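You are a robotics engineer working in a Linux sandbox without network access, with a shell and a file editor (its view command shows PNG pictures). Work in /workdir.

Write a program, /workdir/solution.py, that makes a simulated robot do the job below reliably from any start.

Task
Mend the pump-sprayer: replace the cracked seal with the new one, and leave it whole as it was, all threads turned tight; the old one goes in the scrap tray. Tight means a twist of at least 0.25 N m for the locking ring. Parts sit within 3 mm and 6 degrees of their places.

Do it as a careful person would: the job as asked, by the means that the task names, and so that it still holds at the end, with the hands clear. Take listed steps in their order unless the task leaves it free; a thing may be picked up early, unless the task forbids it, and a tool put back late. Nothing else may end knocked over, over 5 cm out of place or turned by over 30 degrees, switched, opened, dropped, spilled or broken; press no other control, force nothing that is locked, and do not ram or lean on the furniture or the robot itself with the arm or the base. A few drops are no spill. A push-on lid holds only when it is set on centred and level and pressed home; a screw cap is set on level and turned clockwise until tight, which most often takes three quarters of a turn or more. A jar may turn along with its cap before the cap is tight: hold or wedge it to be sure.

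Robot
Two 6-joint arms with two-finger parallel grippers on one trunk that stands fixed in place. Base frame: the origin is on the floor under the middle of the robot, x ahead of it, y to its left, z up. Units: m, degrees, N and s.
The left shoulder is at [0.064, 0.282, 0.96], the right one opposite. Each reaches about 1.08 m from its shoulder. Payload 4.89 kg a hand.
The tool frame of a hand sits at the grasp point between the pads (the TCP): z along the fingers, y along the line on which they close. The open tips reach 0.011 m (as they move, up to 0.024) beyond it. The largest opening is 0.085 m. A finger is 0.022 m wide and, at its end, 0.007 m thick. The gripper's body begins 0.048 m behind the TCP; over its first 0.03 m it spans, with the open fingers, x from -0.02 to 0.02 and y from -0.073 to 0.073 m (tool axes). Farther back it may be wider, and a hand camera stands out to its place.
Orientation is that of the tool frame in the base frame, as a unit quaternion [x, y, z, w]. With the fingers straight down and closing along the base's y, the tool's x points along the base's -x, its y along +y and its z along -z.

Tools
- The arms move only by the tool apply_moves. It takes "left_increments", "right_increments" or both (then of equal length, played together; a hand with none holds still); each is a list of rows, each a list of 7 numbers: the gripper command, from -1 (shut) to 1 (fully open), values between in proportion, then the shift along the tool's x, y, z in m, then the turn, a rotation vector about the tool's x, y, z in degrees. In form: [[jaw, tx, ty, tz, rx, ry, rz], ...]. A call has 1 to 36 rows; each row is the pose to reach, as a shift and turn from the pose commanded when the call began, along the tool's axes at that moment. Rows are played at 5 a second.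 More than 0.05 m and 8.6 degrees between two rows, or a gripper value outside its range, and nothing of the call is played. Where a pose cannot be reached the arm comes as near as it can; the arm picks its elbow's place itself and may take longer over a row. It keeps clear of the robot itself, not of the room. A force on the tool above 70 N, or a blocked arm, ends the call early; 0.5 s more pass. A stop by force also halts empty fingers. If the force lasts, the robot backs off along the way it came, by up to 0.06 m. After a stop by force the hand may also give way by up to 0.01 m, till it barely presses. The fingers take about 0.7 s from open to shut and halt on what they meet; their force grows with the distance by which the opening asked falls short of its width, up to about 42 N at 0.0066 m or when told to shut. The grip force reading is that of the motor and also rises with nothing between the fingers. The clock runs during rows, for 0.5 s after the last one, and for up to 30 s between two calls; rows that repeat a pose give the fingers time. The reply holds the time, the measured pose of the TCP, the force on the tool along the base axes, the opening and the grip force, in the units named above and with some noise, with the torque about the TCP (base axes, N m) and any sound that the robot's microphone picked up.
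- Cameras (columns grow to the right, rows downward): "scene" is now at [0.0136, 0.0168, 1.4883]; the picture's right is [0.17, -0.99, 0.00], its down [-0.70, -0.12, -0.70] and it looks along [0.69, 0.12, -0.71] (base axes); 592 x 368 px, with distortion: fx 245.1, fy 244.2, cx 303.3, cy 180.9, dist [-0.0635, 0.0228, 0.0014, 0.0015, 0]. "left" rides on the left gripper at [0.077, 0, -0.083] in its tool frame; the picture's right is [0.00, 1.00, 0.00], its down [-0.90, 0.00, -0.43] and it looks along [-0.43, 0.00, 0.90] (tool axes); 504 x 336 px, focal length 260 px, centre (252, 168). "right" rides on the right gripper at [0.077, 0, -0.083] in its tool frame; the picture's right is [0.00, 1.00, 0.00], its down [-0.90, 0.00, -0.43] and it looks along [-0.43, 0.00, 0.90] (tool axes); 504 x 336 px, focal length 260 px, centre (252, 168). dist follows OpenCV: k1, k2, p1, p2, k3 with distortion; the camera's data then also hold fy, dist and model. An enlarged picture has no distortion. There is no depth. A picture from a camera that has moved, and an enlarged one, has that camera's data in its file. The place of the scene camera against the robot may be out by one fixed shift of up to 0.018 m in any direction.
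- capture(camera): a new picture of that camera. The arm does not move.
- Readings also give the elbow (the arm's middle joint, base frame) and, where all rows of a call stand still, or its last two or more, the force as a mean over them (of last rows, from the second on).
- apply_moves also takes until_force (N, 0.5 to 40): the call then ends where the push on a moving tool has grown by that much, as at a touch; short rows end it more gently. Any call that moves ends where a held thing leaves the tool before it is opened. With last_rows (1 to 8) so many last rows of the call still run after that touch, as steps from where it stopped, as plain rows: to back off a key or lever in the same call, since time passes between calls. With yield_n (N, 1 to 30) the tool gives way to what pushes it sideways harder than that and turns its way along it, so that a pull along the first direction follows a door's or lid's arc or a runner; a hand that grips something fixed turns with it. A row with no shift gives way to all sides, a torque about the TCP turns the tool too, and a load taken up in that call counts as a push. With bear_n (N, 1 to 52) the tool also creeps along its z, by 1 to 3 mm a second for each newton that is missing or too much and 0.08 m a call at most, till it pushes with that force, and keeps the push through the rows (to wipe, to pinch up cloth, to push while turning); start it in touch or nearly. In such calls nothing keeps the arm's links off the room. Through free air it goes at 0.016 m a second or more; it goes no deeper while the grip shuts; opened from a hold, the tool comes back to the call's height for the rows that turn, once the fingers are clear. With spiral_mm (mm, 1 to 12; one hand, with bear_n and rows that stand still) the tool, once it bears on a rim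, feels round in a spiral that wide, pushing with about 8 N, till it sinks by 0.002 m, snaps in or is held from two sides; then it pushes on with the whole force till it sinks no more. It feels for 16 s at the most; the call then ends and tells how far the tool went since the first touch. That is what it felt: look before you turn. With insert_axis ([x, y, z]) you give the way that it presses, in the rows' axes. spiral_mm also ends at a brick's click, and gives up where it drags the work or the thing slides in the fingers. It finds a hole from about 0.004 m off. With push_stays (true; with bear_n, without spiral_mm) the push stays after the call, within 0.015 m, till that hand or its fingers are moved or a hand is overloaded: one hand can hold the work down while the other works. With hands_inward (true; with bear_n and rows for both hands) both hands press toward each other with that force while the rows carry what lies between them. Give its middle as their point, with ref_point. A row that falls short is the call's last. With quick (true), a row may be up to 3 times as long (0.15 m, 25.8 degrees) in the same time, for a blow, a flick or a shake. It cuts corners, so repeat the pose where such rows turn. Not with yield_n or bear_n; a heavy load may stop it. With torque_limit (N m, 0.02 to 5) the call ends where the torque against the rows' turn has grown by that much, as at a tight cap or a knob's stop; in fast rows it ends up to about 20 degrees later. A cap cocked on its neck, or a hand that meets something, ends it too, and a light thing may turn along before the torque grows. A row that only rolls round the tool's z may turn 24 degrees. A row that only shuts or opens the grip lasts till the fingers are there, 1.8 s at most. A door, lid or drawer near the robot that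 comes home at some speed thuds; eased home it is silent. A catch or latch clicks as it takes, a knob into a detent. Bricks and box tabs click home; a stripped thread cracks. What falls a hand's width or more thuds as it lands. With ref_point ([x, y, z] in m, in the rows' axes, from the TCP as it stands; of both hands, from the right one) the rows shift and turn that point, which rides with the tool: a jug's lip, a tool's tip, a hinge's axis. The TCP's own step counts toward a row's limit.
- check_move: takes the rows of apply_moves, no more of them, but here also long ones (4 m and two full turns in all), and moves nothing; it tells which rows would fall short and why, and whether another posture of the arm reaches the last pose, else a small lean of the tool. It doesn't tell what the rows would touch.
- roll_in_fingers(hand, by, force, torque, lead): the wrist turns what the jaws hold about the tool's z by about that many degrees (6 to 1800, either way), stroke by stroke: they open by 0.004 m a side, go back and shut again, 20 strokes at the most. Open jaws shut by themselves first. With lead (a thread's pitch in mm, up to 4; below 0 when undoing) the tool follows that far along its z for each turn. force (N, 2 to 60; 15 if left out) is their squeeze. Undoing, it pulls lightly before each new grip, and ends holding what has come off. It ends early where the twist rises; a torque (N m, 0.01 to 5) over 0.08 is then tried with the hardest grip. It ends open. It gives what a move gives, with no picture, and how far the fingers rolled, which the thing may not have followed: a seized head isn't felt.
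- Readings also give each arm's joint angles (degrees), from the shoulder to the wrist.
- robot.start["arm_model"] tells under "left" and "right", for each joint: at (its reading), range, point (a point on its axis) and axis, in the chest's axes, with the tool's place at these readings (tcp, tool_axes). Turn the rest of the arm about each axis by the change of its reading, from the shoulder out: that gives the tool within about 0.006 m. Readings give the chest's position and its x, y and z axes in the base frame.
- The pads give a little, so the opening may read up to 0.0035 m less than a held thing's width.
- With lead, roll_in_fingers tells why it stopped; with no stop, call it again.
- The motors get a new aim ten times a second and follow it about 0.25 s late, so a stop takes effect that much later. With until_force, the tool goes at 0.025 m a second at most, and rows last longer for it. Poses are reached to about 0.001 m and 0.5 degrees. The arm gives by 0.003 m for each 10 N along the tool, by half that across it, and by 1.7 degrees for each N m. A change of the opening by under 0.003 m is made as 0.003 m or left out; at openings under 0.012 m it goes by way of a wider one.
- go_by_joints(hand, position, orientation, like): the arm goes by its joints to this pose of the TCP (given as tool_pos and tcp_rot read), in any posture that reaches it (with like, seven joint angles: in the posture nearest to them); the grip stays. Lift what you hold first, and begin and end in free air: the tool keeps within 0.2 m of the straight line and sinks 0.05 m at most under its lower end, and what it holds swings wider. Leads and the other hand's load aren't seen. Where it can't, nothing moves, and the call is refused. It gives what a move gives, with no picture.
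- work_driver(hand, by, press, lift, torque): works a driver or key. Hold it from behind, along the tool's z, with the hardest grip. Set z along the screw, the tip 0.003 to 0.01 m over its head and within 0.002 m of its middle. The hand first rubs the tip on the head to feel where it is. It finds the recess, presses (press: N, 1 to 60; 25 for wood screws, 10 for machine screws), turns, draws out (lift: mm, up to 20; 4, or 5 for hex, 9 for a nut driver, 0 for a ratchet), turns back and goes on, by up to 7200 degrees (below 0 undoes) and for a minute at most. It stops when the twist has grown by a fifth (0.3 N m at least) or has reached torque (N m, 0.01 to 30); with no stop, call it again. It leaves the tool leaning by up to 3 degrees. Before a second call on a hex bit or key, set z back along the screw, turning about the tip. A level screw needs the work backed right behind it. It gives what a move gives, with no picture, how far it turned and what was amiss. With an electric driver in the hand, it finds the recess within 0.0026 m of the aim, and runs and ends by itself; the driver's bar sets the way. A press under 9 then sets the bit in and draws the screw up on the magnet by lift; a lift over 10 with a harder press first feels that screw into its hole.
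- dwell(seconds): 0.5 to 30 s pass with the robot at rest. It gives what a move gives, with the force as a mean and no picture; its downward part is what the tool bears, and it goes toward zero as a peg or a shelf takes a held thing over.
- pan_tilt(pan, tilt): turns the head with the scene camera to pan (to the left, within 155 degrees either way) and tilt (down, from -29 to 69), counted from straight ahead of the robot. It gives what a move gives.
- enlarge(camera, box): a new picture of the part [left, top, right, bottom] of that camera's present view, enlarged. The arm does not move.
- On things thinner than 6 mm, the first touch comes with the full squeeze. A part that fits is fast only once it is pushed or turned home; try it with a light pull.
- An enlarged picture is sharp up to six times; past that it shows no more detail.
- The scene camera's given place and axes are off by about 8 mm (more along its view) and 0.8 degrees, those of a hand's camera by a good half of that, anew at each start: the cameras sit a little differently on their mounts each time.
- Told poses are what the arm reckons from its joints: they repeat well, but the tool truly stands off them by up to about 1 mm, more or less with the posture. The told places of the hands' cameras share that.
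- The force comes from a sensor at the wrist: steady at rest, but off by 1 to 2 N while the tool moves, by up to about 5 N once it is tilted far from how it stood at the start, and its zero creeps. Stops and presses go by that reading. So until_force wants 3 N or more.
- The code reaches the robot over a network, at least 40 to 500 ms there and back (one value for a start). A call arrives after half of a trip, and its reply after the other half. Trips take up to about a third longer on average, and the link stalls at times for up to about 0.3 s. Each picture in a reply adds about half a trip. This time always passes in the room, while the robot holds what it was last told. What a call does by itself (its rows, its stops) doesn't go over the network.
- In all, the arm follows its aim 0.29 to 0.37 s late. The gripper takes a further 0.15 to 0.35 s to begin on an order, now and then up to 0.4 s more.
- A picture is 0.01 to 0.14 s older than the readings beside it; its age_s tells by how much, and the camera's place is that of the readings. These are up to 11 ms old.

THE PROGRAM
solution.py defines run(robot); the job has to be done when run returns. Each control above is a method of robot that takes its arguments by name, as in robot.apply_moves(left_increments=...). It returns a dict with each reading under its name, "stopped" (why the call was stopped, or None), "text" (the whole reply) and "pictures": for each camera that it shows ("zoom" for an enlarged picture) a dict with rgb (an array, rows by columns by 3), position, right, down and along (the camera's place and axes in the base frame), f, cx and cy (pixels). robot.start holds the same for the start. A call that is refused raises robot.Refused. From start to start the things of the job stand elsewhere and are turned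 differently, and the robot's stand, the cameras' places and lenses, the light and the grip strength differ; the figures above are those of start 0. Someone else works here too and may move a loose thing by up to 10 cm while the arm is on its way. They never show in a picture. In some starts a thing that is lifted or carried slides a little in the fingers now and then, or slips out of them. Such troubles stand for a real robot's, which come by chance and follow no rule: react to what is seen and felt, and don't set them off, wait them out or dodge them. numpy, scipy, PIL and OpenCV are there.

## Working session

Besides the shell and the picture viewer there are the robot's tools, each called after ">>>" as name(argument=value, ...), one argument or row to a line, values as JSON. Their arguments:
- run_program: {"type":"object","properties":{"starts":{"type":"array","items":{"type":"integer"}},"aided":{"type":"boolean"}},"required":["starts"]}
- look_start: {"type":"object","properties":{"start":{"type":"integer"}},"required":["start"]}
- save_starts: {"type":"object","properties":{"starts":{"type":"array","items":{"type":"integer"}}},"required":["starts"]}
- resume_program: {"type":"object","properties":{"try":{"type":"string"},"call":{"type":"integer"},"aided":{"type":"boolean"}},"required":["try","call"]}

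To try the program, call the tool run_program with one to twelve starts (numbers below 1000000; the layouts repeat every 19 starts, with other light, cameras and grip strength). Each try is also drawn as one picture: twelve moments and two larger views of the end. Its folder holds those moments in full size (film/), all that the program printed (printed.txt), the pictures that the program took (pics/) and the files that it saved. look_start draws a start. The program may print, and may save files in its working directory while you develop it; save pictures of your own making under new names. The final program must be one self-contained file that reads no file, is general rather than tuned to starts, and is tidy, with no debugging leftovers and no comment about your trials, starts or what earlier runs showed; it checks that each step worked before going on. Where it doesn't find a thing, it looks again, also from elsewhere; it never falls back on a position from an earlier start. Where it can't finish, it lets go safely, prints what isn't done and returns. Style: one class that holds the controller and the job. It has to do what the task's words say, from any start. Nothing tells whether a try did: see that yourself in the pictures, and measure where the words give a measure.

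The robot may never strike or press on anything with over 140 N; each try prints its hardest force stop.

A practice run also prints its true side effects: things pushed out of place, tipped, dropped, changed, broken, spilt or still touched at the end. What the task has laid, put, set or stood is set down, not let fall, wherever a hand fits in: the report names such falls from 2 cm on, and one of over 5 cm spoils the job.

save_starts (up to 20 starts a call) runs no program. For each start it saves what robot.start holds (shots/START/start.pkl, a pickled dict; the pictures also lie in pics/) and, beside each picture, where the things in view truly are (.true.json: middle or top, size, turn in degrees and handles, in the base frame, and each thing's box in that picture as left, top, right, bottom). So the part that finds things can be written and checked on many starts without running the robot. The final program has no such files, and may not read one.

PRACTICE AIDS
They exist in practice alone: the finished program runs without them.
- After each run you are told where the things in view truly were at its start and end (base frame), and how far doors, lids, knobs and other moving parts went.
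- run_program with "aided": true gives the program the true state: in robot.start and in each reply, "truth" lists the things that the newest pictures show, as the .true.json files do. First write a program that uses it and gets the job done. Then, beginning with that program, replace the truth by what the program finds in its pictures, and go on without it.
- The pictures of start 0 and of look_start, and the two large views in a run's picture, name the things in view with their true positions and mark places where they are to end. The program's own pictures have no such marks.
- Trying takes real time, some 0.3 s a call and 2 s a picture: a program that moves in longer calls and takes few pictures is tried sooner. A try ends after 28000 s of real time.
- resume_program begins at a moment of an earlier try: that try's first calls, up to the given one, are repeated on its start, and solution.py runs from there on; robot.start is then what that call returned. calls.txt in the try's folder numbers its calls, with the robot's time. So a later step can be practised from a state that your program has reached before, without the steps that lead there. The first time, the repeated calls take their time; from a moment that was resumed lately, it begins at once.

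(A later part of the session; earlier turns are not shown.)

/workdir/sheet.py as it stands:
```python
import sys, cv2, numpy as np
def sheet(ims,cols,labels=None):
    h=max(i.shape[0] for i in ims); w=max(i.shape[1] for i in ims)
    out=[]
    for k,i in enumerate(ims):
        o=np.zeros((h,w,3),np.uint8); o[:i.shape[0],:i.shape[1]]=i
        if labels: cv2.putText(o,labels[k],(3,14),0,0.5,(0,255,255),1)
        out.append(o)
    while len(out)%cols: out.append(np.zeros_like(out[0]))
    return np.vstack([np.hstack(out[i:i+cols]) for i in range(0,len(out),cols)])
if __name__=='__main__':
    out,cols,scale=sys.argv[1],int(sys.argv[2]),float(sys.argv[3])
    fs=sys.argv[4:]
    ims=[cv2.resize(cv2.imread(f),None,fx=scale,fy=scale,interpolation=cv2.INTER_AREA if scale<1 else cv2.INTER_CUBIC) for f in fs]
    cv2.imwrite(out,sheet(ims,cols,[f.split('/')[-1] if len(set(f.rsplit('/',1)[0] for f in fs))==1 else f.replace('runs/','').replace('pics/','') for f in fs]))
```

>>> run_program(
  starts=[474,475,476,477,478,479,480,481,482,483,484,485],
)

```text
start 474: the program ran to its end; ended at 1294 s after 352 calls; force stops 0; side effects: ps old seal was dropped, not set down; picture: runs/085_start474/film.png
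truly, at the start (base frame, m): pump sprayer tank middle [0.669, -0.018, 0.985], turned -79.0 degrees; new seal middle [0.53, -0.143, 0.917], turned 132.0 degrees; pump barrel middle [0.668, -0.014, 1.036], turned -79.0 degrees; pump plunger middle [0.668, -0.014, 1.069], turned -79.0 degrees; locking ring middle [0.668, -0.014, 1.061], turned -79.0 degrees; scrap top [0.358, 0.098, 0.914], turned -20.0 degrees; parts block middle [0.462, 0.221, 0.935], turned -45.0 degrees; scrap tray middle [0.358, 0.098, 0.922], turned -20.0 degrees; leaflet middle [0.717, 0.257, 1.043], turned -43.0 degrees
truly, at the end (base frame, m): pump sprayer tank middle [0.641, -0.013, 0.985], turned -78.0 degrees; new seal middle [0.53, -0.143, 0.917], turned 132.0 degrees; pump barrel middle [0.482, 0.242, 0.967], turned -120.0 degrees; pump plunger middle [0.444, 0.201, 0.964], turned -74.0 degrees; locking ring middle [0.52, 0.065, 0.925], turned 23.0 degrees; cracked seal middle [0.385, 0.116, 0.931], turned 80.0 degrees; scrap top [0.358, 0.098, 0.914], turned -20.0 degrees; parts block middle [0.462, 0.221, 0.935], turned -44.0 degrees
truly, parts that move: sink unit cupboard door turns from 0 (shut) to 94 (open) degrees: 0 at the start, 0 to 0 on the way, 0 at the end
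Trying again: the left hand was stopped: stopped in row 14 (left hand): the held thing left the tool; the commanded pose is now the measured one.
Trying again: the old seal is nowhere to be seen.
Trying again: the old seal is nowhere to be seen.
Trying again: the old seal is nowhere to be seen.
Trying again: the old seal is nowhere to be seen.
Trying again: the old seal is nowhere to be seen.
Stopped: the old seal is nowhere to be seen. Not done: old seal to the tray, new seal to the tank, barrel to the tank, ring to the tank, plunger to the tank.

start 475: the program ran to its end; ended at 828 s after 314 calls; force stops 0; side effects: none; picture: runs/085_start475/film.png
truly, at the start (base frame, m): pump sprayer tank middle [0.627, 0.055, 0.985], turned -60.0 degrees; new seal middle [0.535, 0.038, 0.917], turned 116.0 degrees; pump barrel middle [0.625, 0.058, 1.036], turned -60.0 degrees; pump plunger middle [0.625, 0.058, 1.069], turned -60.0 degrees; locking ring middle [0.625, 0.058, 1.061], turned -60.0 degrees; scrap top [0.411, 0.131, 0.914], turned -67.0 degrees; parts block middle [0.497, 0.257, 0.935], turned -45.0 degrees; scrap tray middle [0.411, 0.131, 0.922], turned -67.0 degrees; leaflet middle [0.766, 0.321, 1.043], turned -41.0 degrees
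truly, at the end (base frame, m): pump sprayer tank middle [0.626, 0.054, 0.985], turned -60.0 degrees; pump barrel middle [0.625, 0.058, 1.036], turned -31.0 degrees; pump plunger middle [0.625, 0.057, 1.069], turned -61.0 degrees; locking ring middle [0.625, 0.057, 1.061], turned -158.0 degrees; cracked seal middle [0.406, 0.133, 0.921], turned -52.0 degrees; scrap top [0.411, 0.13, 0.914], turned -67.0 degrees; parts block middle [0.497, 0.257, 0.935], turned -45.0 degrees
truly, parts that move: sink unit cupboard door turns from 0 (shut) to 94 (open) degrees: 0 at the start, 0 to 0 on the way, 0 at the end
The sprayer has its new seal and is whole again; the old seal is in the tray.

start 476: the program ran to its end; ended at 865 s after 316 calls; force stops 0; side effects: none; picture: runs/085_start476/film.png
truly, at the start (base frame, m): pump sprayer tank middle [0.679, -0.061, 0.985], turned -70.0 degrees; new seal middle [0.557, -0.116, 0.917], turned 121.0 degrees; pump barrel middle [0.678, -0.057, 1.036], turned -70.0 degrees; pump plunger middle [0.678, -0.057, 1.069], turned -70.0 degrees; locking ring middle [0.678, -0.057, 1.061], turned -70.0 degrees; scrap top [0.434, 0.041, 0.914], turned -69.0 degrees; parts block middle [0.532, 0.151, 0.935], turned -45.0 degrees; scrap tray middle [0.434, 0.041, 0.922], turned -69.0 degrees
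truly, at the end (base frame, m): pump sprayer tank middle [0.678, -0.062, 0.985], turned -68.0 degrees; pump barrel middle [0.678, -0.059, 1.036], turned -25.0 degrees; pump plunger middle [0.678, -0.059, 1.069], turned -73.0 degrees; locking ring middle [0.677, -0.059, 1.061], turned -92.0 degrees; cracked seal middle [0.435, 0.041, 0.921], turned -85.0 degrees; scrap top [0.434, 0.041, 0.914], turned -69.0 degrees
truly, parts that move: sink unit cupboard door turns from 0 (shut) to 94 (open) degrees: 0 at the start, 0 to 0 on the way, 0 at the end
The sprayer has its new seal and is whole again; the old seal is in the tray.

start 477: the program ran to its end; ended at 892 s after 320 calls; force stops 0; side effects: none; picture: runs/085_start477/film.png
truly, at the start (base frame, m): pump sprayer tank middle [0.659, 0.006, 0.985], turned 0.0 degrees; new seal middle [0.568, -0.039, 0.917], turned 171.0 degrees; pump barrel middle [0.655, 0.006, 1.036], turned 0.0 degrees; pump plunger middle [0.655, 0.006, 1.069], turned 0.0 degrees; locking ring middle [0.655, 0.006, 1.061], turned 0.0 degrees; scrap top [0.41, 0.115, 0.914], turned -56.0 degrees; scrap tray middle [0.41, 0.115, 0.922], turned -56.0 degrees; parts block middle [0.497, 0.257, 0.935], turned -45.0 degrees
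truly, at the end (base frame, m): pump sprayer tank middle [0.657, 0.003, 0.985], turned 0.0 degrees; pump barrel middle [0.653, 0.003, 1.036], turned -28.0 degrees; pump plunger middle [0.654, 0.003, 1.069], turned -1.0 degrees; locking ring middle [0.653, 0.003, 1.061], turned 51.0 degrees; cracked seal middle [0.411, 0.112, 0.921], turned -72.0 degrees; scrap top [0.406, 0.116, 0.914], turned -57.0 degrees; parts block middle [0.497, 0.257, 0.935], turned -45.0 degrees
truly, parts that move: sink unit cupboard door turns from 0 (shut) to 94 (open) degrees: 0 at the start, 0 to 0 on the way, 0 at the end
The sprayer has its new seal and is whole again; the old seal is in the tray.

start 478: the program ran to its end; ended at 212 s after 75 calls; force stops 0; side effects: none; picture: runs/085_start478/film.png
truly, at the start (base frame, m): pump sprayer tank middle [0.624, -0.054, 0.985], turned 14.0 degrees; new seal middle [0.649, -0.105, 0.92], turned 150.0 degrees; pump barrel middle [0.621, -0.055, 1.036], turned 14.0 degrees; pump plunger middle [0.62, -0.054, 1.069], turned 17.0 degrees; locking ring middle [0.621, -0.055, 1.061], turned 14.0 degrees; scrap top [0.4, 0.054, 0.914], turned -28.0 degrees; scrap tray middle [0.4, 0.054, 0.922], turned -28.0 degrees; parts block middle [0.497, 0.186, 0.935], turned -45.0 degrees
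truly, at the end (base frame, m): pump sprayer tank middle [0.624, -0.054, 0.985], turned 14.0 degrees; new seal middle [0.648, -0.106, 0.921], turned 149.0 degrees; pump barrel middle [0.62, -0.055, 1.036], turned 14.0 degrees; pump plunger middle [0.62, -0.054, 1.069], turned 16.0 degrees; locking ring middle [0.62, -0.055, 1.061], turned 14.0 degrees; scrap top [0.4, 0.054, 0.914], turned -28.0 degrees
Stopped: the new seal is stuck in the tank's wall, so the sprayer is left unopened. Not done: plunger to the block, ring to the counter, barrel to the block, old seal to the tray, new seal to the tank, barrel to the tank, ring to the tank, plunger to the tank.

start 479: the program ran to its end; ended at 854 s after 326 calls; force stops 0; side effects: none; picture: runs/085_start479/film.png
truly, at the start (base frame, m): pump sprayer tank middle [0.731, -0.029, 0.985], turned -24.0 degrees; new seal middle [0.703, -0.101, 0.917], turned 157.0 degrees; pump barrel middle [0.728, -0.028, 1.036], turned -24.0 degrees; pump plunger middle [0.728, -0.028, 1.069], turned -24.0 degrees; locking ring middle [0.728, -0.028, 1.061], turned -24.0 degrees; scrap top [0.506, -0.071, 0.914], turned -48.0 degrees; parts block middle [0.532, 0.151, 0.935], turned -45.0 degrees; scrap tray middle [0.506, -0.071, 0.922], turned -48.0 degrees
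truly, at the end (base frame, m): pump sprayer tank middle [0.731, -0.029, 0.985], turned -24.0 degrees; pump barrel middle [0.728, -0.028, 1.036], turned -58.0 degrees; pump plunger middle [0.728, -0.028, 1.069], turned -38.0 degrees; locking ring middle [0.727, -0.028, 1.061], turned 27.0 degrees; cracked seal middle [0.505, -0.073, 0.921], turned -45.0 degrees; scrap top [0.506, -0.071, 0.914], turned -48.0 degrees
truly, parts that move: sink unit cupboard door turns from 0 (shut) to 94 (open) degrees: 0 at the start, 0 to 0 on the way, 0 at the end
The sprayer has its new seal and is whole again; the old seal is in the tray.

start 480: the program ran to its end; ended at 265 s after 92 calls; force stops 0; side effects: none; picture: runs/085_start480/film.png
truly, at the start (base frame, m): pump sprayer tank middle [0.631, -0.161, 0.985], turned -36.0 degrees; new seal middle [0.637, -0.216, 0.92], turned 99.0 degrees; pump barrel middle [0.628, -0.159, 1.036], turned -36.0 degrees; pump plunger middle [0.628, -0.158, 1.069], turned -36.0 degrees; locking ring middle [0.628, -0.159, 1.061], turned -36.0 degrees; scrap top [0.408, -0.053, 0.914], turned -55.0 degrees; parts block middle [0.497, 0.115, 0.935], turned -45.0 degrees; scrap tray middle [0.408, -0.053, 0.922], turned -55.0 degrees
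truly, at the end (base frame, m): pump sprayer tank middle [0.632, -0.161, 0.985], turned -37.0 degrees; new seal middle [0.638, -0.216, 0.921], turned 98.0 degrees; pump barrel middle [0.629, -0.159, 1.036], turned -37.0 degrees; pump plunger middle [0.629, -0.159, 1.069], turned -36.0 degrees; locking ring middle [0.629, -0.159, 1.061], turned -37.0 degrees; scrap top [0.408, -0.053, 0.914], turned -55.0 degrees
Trying again: the right hand was stopped: stopped in row 6 (right hand): the held thing left the tool; the commanded pose is now the measured one.
Stopped: the new seal is stuck in the tank's wall, so the sprayer is left unopened. Not done: plunger to the block, ring to the counter, barrel to the block, old seal to the tray, new seal to the tank, barrel to the tank, ring to the tank, plunger to the tank.

start 481: the program ran to its end; ended at 222 s after 75 calls; force stops 0; side effects: none; picture: runs/085_start481/film.png
truly, at the start (base frame, m): pump sprayer tank middle [0.695, -0.052, 0.985], turned -4.0 degrees; new seal middle [0.63, -0.056, 0.919], turned 127.0 degrees; pump barrel middle [0.692, -0.051, 1.036], turned -4.0 degrees; pump plunger middle [0.691, -0.051, 1.069], turned -4.0 degrees; locking ring middle [0.692, -0.051, 1.061], turned -4.0 degrees; scrap top [0.387, 0.073, 0.914], turned -10.0 degrees; scrap tray middle [0.387, 0.073, 0.922], turned -10.0 degrees; parts block middle [0.497, 0.186, 0.935], turned -45.0 degrees
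truly, at the end (base frame, m): pump sprayer tank middle [0.697, -0.05, 0.985], turned -2.0 degrees; new seal middle [0.635, -0.057, 0.919], turned 124.0 degrees; pump barrel middle [0.693, -0.05, 1.036], turned -2.0 degrees; pump plunger middle [0.693, -0.05, 1.069], turned -2.0 degrees; locking ring middle [0.693, -0.05, 1.061], turned -2.0 degrees; scrap top [0.387, 0.073, 0.914], turned -10.0 degrees
Stopped: the new seal is stuck in the tank's wall, so the sprayer is left unopened. Not done: plunger to the block, ring to the counter, barrel to the block, old seal to the tray, new seal to the tank, barrel to the tank, ring to the tank, plunger to the tank.

start 482: the program ran to its end; ended at 357 s after 147 calls; force stops 0; side effects: none; picture: runs/085_start482/film.png
truly, at the start (base frame, m): pump sprayer tank middle [0.601, 0.062, 0.986], turned -6.0 degrees; new seal middle [0.536, 0.031, 0.917], turned 132.0 degrees; pump barrel middle [0.598, 0.063, 1.037], turned -6.0 degrees; pump plunger middle [0.6, 0.063, 1.07], turned -5.0 degrees; locking ring middle [0.599, 0.063, 1.062], turned -6.0 degrees; scrap top [0.329, 0.184, 0.914], turned -48.0 degrees; parts block middle [0.426, 0.257, 0.935], turned -45.0 degrees; scrap tray middle [0.329, 0.184, 0.922], turned -48.0 degrees
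truly, at the end (base frame, m): pump sprayer tank middle [0.599, 0.062, 0.986], turned -6.0 degrees; new seal middle [0.535, 0.032, 0.917], turned 132.0 degrees; pump barrel middle [0.597, 0.063, 1.037], turned -6.0 degrees; pump plunger middle [0.599, 0.063, 1.07], turned -5.0 degrees; locking ring middle [0.598, 0.063, 1.062], turned -6.0 degrees; scrap top [0.329, 0.184, 0.914], turned -48.0 degrees; parts block middle [0.426, 0.257, 0.935], turned -45.0 degrees
Trying again: the tank could not be gripped.
Trying again: the tank could not be gripped.
Stopped: the new seal is stuck in the tank's wall, so the sprayer is left unopened. Not done: plunger to the block, ring to the counter, barrel to the block, old seal to the tray, new seal to the tank, barrel to the tank, ring to the tank, plunger to the tank.

start 483: the program ran to its end; ended at 793 s after 313 calls; force stops 0; side effects: none; picture: runs/085_start483/film.png
truly, at the start (base frame, m): pump sprayer tank middle [0.602, 0.027, 0.985], turned -43.0 degrees; new seal middle [0.59, -0.058, 0.917], turned 157.0 degrees; pump barrel middle [0.599, 0.029, 1.036], turned -43.0 degrees; pump plunger middle [0.599, 0.029, 1.069], turned -43.0 degrees; locking ring middle [0.599, 0.029, 1.061], turned -43.0 degrees; scrap top [0.405, 0.014, 0.914], turned -44.0 degrees; parts block middle [0.426, 0.257, 0.935], turned -45.0 degrees; scrap tray middle [0.405, 0.014, 0.922], turned -44.0 degrees
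truly, at the end (base frame, m): pump sprayer tank middle [0.602, 0.026, 0.985], turned -43.0 degrees; pump barrel middle [0.6, 0.028, 1.036], turned -91.0 degrees; pump plunger middle [0.6, 0.028, 1.069], turned -36.0 degrees; locking ring middle [0.599, 0.028, 1.061], turned 24.0 degrees; cracked seal middle [0.405, 0.011, 0.921], turned -45.0 degrees; scrap top [0.406, 0.013, 0.914], turned -44.0 degrees; parts block middle [0.426, 0.257, 0.935], turned -45.0 degrees
truly, parts that move: sink unit cupboard door turns from 0 (shut) to 94 (open) degrees: 0 at the start, 0 to 0 on the way, 0 at the end
The sprayer has its new seal and is whole again; the old seal is in the tray.

start 484: the program ran to its end; ended at 802 s after 319 calls; force stops 0; side effects: none; picture: runs/085_start484/film.png
truly, at the start (base frame, m): pump sprayer tank middle [0.691, -0.178, 0.985], turned -30.0 degrees; new seal middle [0.615, -0.136, 0.917], turned 128.0 degrees; pump barrel middle [0.688, -0.176, 1.036], turned -30.0 degrees; pump plunger middle [0.688, -0.176, 1.069], turned -30.0 degrees; locking ring middle [0.688, -0.176, 1.061], turned -30.0 degrees; scrap top [0.451, 0.02, 0.914], turned -47.0 degrees; scrap tray middle [0.451, 0.02, 0.922], turned -47.0 degrees; parts block middle [0.497, 0.186, 0.935], turned -45.0 degrees
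truly, at the end (base frame, m): pump sprayer tank middle [0.692, -0.177, 0.985], turned -30.0 degrees; pump barrel middle [0.689, -0.175, 1.036], turned -62.0 degrees; pump plunger middle [0.689, -0.175, 1.069], turned -29.0 degrees; locking ring middle [0.689, -0.175, 1.061], turned 13.0 degrees; cracked seal middle [0.446, 0.02, 0.921], turned -97.0 degrees; scrap top [0.452, 0.02, 0.914], turned -47.0 degrees
truly, parts that move: sink unit cupboard door turns from 0 (shut) to 94 (open) degrees: 0 at the start, 0 to 0 on the way, 0 at the end
The sprayer has its new seal and is whole again; the old seal is in the tray.

start 485: the program ran to its end; ended at 884 s after 313 calls; force stops 0; side effects: none; picture: runs/085_start485/film.png
truly, at the start (base frame, m): pump sprayer tank middle [0.689, 0.033, 0.985], turned -41.0 degrees; new seal middle [0.624, -0.146, 0.917], turned 137.0 degrees; pump barrel middle [0.686, 0.035, 1.036], turned -41.0 degrees; pump plunger middle [0.686, 0.035, 1.069], turned -41.0 degrees; locking ring middle [0.686, 0.035, 1.061], turned -41.0 degrees; scrap top [0.466, -0.027, 0.914], turned -65.0 degrees; parts block middle [0.497, 0.186, 0.935], turned -45.0 degrees; scrap tray middle [0.466, -0.027, 0.922], turned -65.0 degrees
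truly, at the end (base frame, m): pump sprayer tank middle [0.689, 0.033, 0.985], turned -41.0 degrees; pump barrel middle [0.687, 0.035, 1.036], turned -73.0 degrees; pump plunger middle [0.687, 0.035, 1.069], turned -41.0 degrees; locking ring middle [0.686, 0.036, 1.061], turned 47.0 degrees; cracked seal middle [0.47, -0.031, 0.921], turned -80.0 degrees; scrap top [0.466, -0.028, 0.914], turned -65.0 degrees
truly, parts that move: sink unit cupboard door turns from 0 (shut) to 94 (open) degrees: 0 at the start, 0 to 0 on the way, 0 at the end
The sprayer has its new seal and is whole again; the old seal is in the tray.
```

```bash
cd /workdir && ls runs/085_start474 | head -80 && cat lg.sh && grep -n "left the tool" runs/085_start474/log.txt | head
```

```text
calls.txt
film
film.png
log.txt
m029_block.jpg
m029_newseal.jpg
m029_tank.jpg
m029_tray.jpg
m033_block.jpg
m033_newseal.jpg
m033_tank.jpg
m033_tray.jpg
m036_tank.jpg
m039_tank.jpg
m047_tank.jpg
m050_tank.jpg
m055_plunger.jpg
m055_tank.jpg
m058_plunger.jpg
m058_tank.jpg
m062_plunger.jpg
m065_block.jpg
m066_plunger.jpg
m071_block.jpg
m071_plunger.jpg
m074_ring.jpg
m074_tank.jpg
m077_ring.jpg
m077_tank.jpg
m086_ring.jpg
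m086_tank.jpg
m089_ring.jpg
m089_tank.jpg
m098_ring.jpg
m098_tank.jpg
m101_ring.jpg
m101_tank.jpg
m107_ring.jpg
m110_ring.jpg
m115_ring.jpg
m117_barrel.jpg
m117_tank.jpg
m120_barrel.jpg
m120_tank.jpg
m124_oldseal.jpg
m126_oldseal.jpg
m128_oldseal.jpg
m130_oldseal.jpg
m131_barrel.jpg
m134_block.jpg
m135_barrel.jpg
m143_barrel.jpg
m143_block.jpg
m146_oldseal.jpg
m146_tank.jpg
m149_oldseal.jpg
m149_tank.jpg
m153_oldseal.jpg
m170_oldseal_FAIL.jpg
m170_tank.jpg
m170_tray.jpg
m174_oldseal_FAIL.jpg
m174_tank.jpg
m174_tray.jpg
m176_oldseal_FAIL.jpg
m176_tank.jpg
m176_tray.jpg
m178_oldseal_FAIL.jpg
m178_tank.jpg
m178_tray.jpg
m180_oldseal_FAIL.jpg
m180_tank.jpg
m180_tray.jpg
m182_oldseal_FAIL.jpg
m182_tank.jpg
m182_tray.jpg
m187_oldseal_FAIL.jpg
m187_tank.jpg
m187_tray.jpg
m189_oldseal_FAIL.jpg
#!/bin/bash
# lg.sh run from_call to_call
awk -v a=${2:-0} -v b=${3:-9999} '$1+0>=a && $1+0<=b' runs/$1/log.txt | grep -vE "> (steady|release|let_go|detect)" | sed 's/ truetilt/ tt/; s/measure //; s/  */ /g' | cut -c1-${4:-200}
196: 157  501.0       !! apply_moves ['heard: thud', 'stopped in row 14 (left hand): the held thing left the tool; the commanded pose is now the measured one']
197: 157  501.0    RAISE set_down RuntimeError('the left hand was stopped: stopped in row 14 (left hand): the held thing left the tool; the commanded pose is now the measured one')
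```

View /workdir/runs/085_start474/film.png

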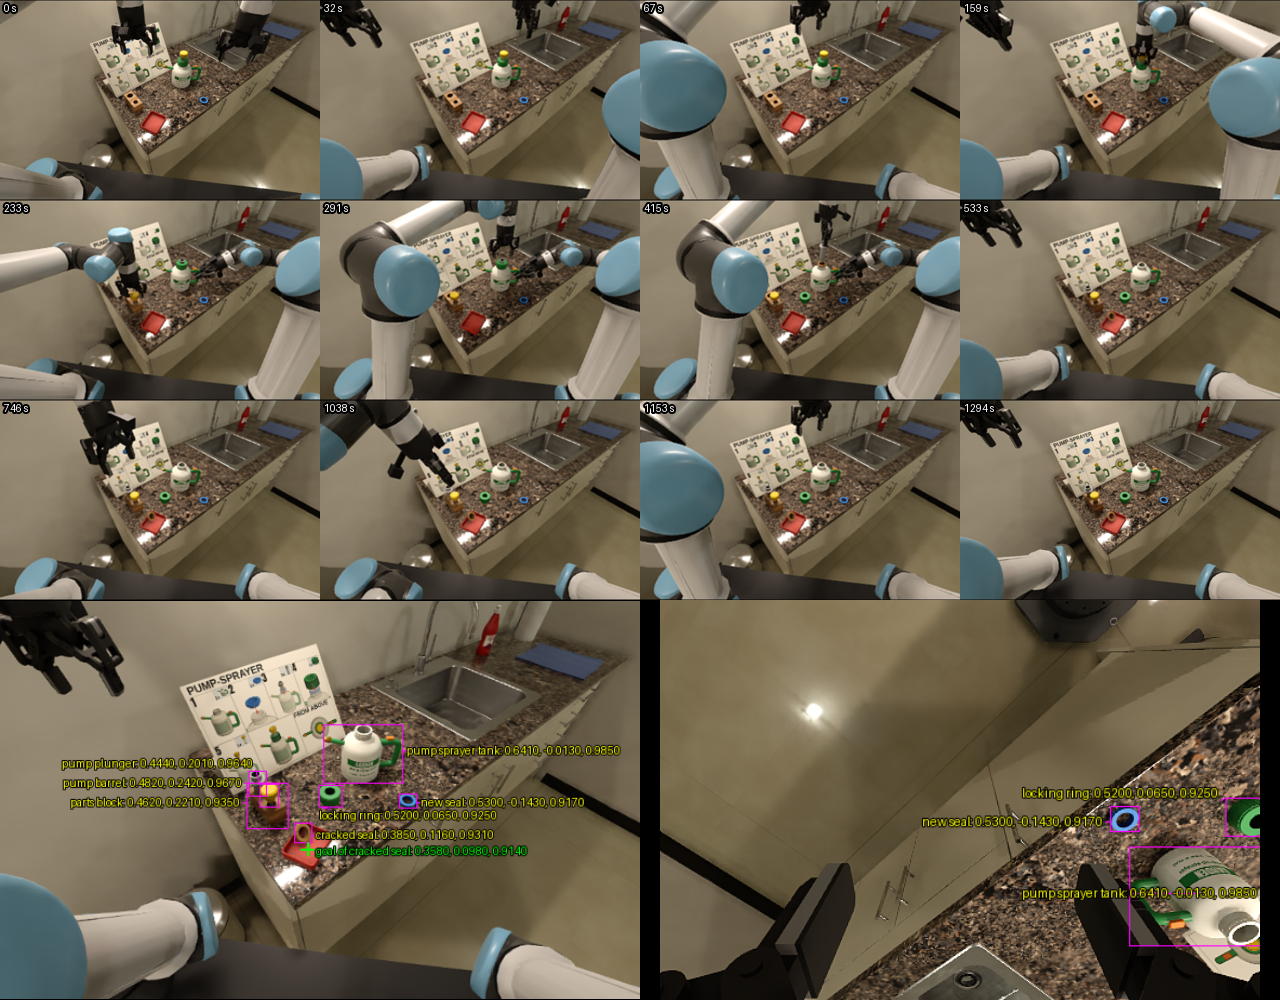

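```bash
cd /workdir && ./lg.sh 085_start474 150 200 170 | head -70; python3 sheet.py tmp/s.png 3 1 runs/085_start474/m170_oldseal_FAIL.jpg runs/085_start474/m174_oldseal_FAIL.jpg runs/085_start474/m176_oldseal_FAIL.jpg runs/085_start474/m178_oldseal_FAIL.jpg runs/085_start474/m180_oldseal_FAIL.jpg runs/085_start474/m182_oldseal_FAIL.jpg
```

```text
 151 481.2 grip left 0.0105 -> 0.0119 N 10.6 F [0.3 0.9 0.6]
 151 481.2 lift [0.0, 0.0, 30.0]
 152 484.4 guarded left free short [ 0.5 -0.1 -0.4] z 1112.4 F [ 0.5 0.5 -0.5]
 153 484.4 old seal on left: ok e0.93 c0.93 at [ 639.7 -9.6 1083.1] lean 0.5 moved [-0.2 -0. -0.9] rel [ -0.3 -16. 29.4] w 11.9 N 10.3
 154 488.1 grip right 0.06 -> 0.0597 N 0.0 F [-0.1 0.2 -1.1]
 155 490.5 travel right [ 360. -420. 1300. 180. 0. 0.]
 156 497.1 > set_down left old seal tray
 156 497.1 travel left [367.1 125.4 973.5 219.4 0.1 0.4]
 157 501.0 !! apply_moves ['heard: thud', 'stopped in row 14 (left hand): the held thing left the tool; the commanded pose is now the measured one']
 157 501.0 RAISE set_down RuntimeError('the left hand was stopped: stopped in row 14 (left hand): the held thing left the tool; the commanded pose is now the measured one
 157 501.0 > review
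 157 501.0 travel left [ 557.6 50.2 1270.2 143.4 0. 0. ]
 159 505.9 travel left [ 557.6 50.2 1270.2 68.4 0. 0. ]
 161 510.3 travel left [ 493.4 97.9 1270.2 113.4 -22. 0. ]
 163 514.2 travel left [ 397.1 169.5 1230.2 143.4 20. 0. ]
 165 518.7 travel left [ 557.6 50.2 1270.2 218.4 0. 0. ]
 167 524.2 travel left [ 493.4 97.9 1270.2 253.4 -15. 0. ]
 169 527.8 travel left [ 360. 420. 1300. 180. 0. 0.]
 170 533.1 tank on None: ok e0.66 c0.92 at [639. -9.7 911. ] lean 0.0 moved [0.2 0.4 0.8] p0.65 
 170 533.1 tank on None: ok e0.65 c0.92 at [639. -9.7 911.1] lean 0.0 moved [ 0. -0. 0.1] p0.65 
 170 533.1 old seal on tank: FAIL e0.00 c-1.00 at [ 639. -9.7 1054.2] lean 0.0 moved [0. 0. 0.] rel [ 0. -0. 143.1] 
 170 533.1 tray on None: ok e0.78 c0.91 at [358.7 97.7 909.6] lean 0.0 moved [ 0.3 0.4 -0. ] 
 170 533.1 old seal on tray: FAIL e0.13 c-1.00 at [358.7 97.7 914.2] lean 0.0 moved [0. 0. 0.] rel [0. 0. 4.6] 
 170 533.1 old seal on None: FAIL e0.53 c-1.00 at [388.3 123. 910.2] lean 0.0 moved [0. 0. 0.] 
 170 533.1 old seal on None: FAIL e0.39 c-1.00 at [549.5 -52.4 910.2] lean 0.0 moved [0. 0. 0.] 
 170 533.1 old seal on None: FAIL e0.37 c-1.00 at [397.5 168.1 910.2] lean 0.0 moved [0. 0. 0.] 
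 170 533.1 > find old seal
 170 533.1 travel left [ 378.3 112.8 1270.2 136. 0. 0. ]
 172 547.1 travel left [ 378.3 112.8 1270.2 61. 0. 0. ]
 174 551.7 tank on None: ok e0.72 c0.93 at [640.1 -9. 911.1] lean 0.0 moved [1.1 0.7 0. ] p0.70 
 174 551.7 old seal on tank: FAIL e0.00 c-1.00 at [ 640.1 -9. 1054.2] lean 0.0 moved [0. 0. 0.] rel [ -0. 0. 143.1] 
 174 551.7 tray on None: ok e0.78 c0.94 at [358.1 98.1 910.2] lean 0.0 moved [-0.6 0.4 0.6] 
 174 551.7 old seal on tray: FAIL e0.13 c-1.00 at [358.1 98.1 914.2] lean 0.0 moved [0. 0. 0.] rel [0. 0. 4.] 
 174 551.7 old seal on None: FAIL e0.53 c-1.00 at [387.4 121. 910.2] lean 0.0 moved [0. 0. 0.] 
 174 551.7 old seal on None: FAIL e0.43 c-1.00 at [398.4 168.9 910.2] lean 0.0 moved [0. 0. 0.] 
 174 551.7 old seal on None: FAIL e0.57 c-1.00 at [405.3 195.7 910.2] lean 0.0 moved [0. 0. 0.] 
 174 551.7 travel left [ 320.7 168.3 1270.2 106. -22. 0. ]
 176 558.5 tank on None: ok e0.71 c0.94 at [640.3 -9.1 911. ] lean 0.0 moved [ 0.1 -0. -0.1] p0.70 
 176 558.5 old seal on tank: FAIL e0.00 c-1.00 at [ 640.3 -9.1 1054.2] lean 0.0 moved [0. 0. 0.] rel [ -0. 0. 143.2] 
 176 558.5 tray on None: ok e0.76 c0.80 at [354.7 99.8 910.2] lean 0.0 moved [-3.4 1.7 0. ] 
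 176 558.5 old seal on tray: FAIL e0.14 c-1.00 at [354.7 99.8 914.2] lean 0.0 moved [0. 0. 0.] rel [0. 0. 4.] 
 176 558.5 old seal on None: FAIL e0.51 c-1.00 at [387.3 121.2 910.2] lean 0.0 moved [0. 0. 0.] 
 176 558.5 old seal on None: FAIL e0.40 c-1.00 at [394.9 167.2 910.2] lean 0.0 moved [0. 0. 0.] 
 176 558.5 old seal on None: FAIL e0.26 c-1.00 at [409.1 -59. 910.2] lean 0.0 moved [0. 0. 0.] 
 176 558.5 travel left [ 319. 170. 1230.2 136. 20. 0. ]
 178 566.6 tank on None: ok e0.74 c0.93 at [639.9 -8.9 911.7] lean 0.0 moved [-0.4 0.2 0.7] p0.67 
 178 566.6 old seal on tank: FAIL e0.00 c-1.00 at [ 639.9 -8.9 1054.2] lean 0.0 moved [0. 0. 0.] rel [ -0. 0. 142.5] 
 178 566.6 tray on None: ok e0.76 c0.81 at [354.7 99.9 910.2] lean 0.0 moved [0. 0. 0.] 
 178 566.6 old seal on tray: FAIL e0.14 c-1.00 at [354.7 99.9 914.2] lean 0.0 moved [0. 0. 0.] rel [0. 0. 4.] 
 178 566.6 old seal on None: FAIL e0.67 c-1.00 at [579.1 -55.9 910.2] lean 0.0 moved [0. 0. 0.] 
 178 566.6 old seal on None: FAIL e0.51 c-1.00 at [388.1 121.5 910.2] lean 0.0 moved [0. 0. 0.] 
 178 566.6 old seal on None: FAIL e0.35 c-1.00 at [395.2 166.9 910.2] lean 0.0 moved [0. 0. 0.] 
 178 566.6 travel left [ 378.3 112.8 1270.2 211. 0. 0. ]
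 180 577.7 tank on None: ok e0.77 c0.94 at [639.5 -9. 911.9] lean 0.0 moved [-0.4 -0.1 0.2] p0.68 
 180 577.7 old seal on tank: FAIL e0.00 c-1.00 at [ 639.5 -9. 1054.2] lean 0.0 moved [0. 0. 0.] rel [ -0. 0. 142.3] 
 180 577.7 tray on None: ok e0.73 c0.80 at [354.4 99.3 910.1] lean 0.0 moved [-0.2 -0.6 -0.1] 
 180 577.7 old seal on tray: FAIL e0.13 c-1.00 at [354.4 99.3 914.2] lean 0.0 moved [0. 0. 0.] rel [0. 0. 4.1] 
 180 577.7 old seal on None: FAIL e0.65 c-1.00 at [579.1 -55.5 910.2] lean 0.0 moved [0. 0. 0.] 
 180 577.7 old seal on None: FAIL e0.53 c-1.00 at [389. 120.3 910.2] lean 0.0 moved [0. 0. 0.] 
 180 577.7 old seal on None: FAIL e0.59 c-1.00 at [597.6 -64.7 910.2] lean 0.0 moved [0. 0. 0.] 
 180 577.7 travel left [ 320.7 168.3 1270.2 246. -15. 0. ]
 182 588.1 tank on None: ok e0.74 c0.93 at [639.4 -8.8 912.1] lean 0.0 moved [-0. 0.2 0.1] p0.68 
 182 588.1 old seal on tank: FAIL e0.00 c-1.00 at [ 639.4 -8.8 1054.2] lean 0.0 moved [0. 0. 0.] rel [ -0. 0. 142.1] 
 182 588.1 tray on None: ok e0.74 c0.79 at [354.3 99.2 910.1] lean 0.0 moved [-0.1 -0.1 -0. ] 
 182 588.1 old seal on tray: FAIL e0.13 c-1.00 at [354.3 99.2 914.2] lean 0.0 moved [0. 0. 0.] rel [-0. 0. 4.1] 
 182 588.1 old seal on None: FAIL e0.64 c-1.00 at [578.8 -55.7 910.2] lean 0.0 moved [0. 0. 0.] 
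 182 588.1 old seal on None: FAIL e0.55 c-1.00 at [390. 120. 910.2] lean 0.0 moved [0. 0. 0.] 
 182 588.1 old seal on None: FAIL e0.49 c-1.00 at [616.9 -89.5 910.2] lean 0.0 moved [0. 0. 0.] 
 182 588.1 travel left [ 360. 420. 1300. 180. 0. 0.]
 183 601.9 travel right [ 378. 112.3 1270.2 239.1 0. 0. ]
```

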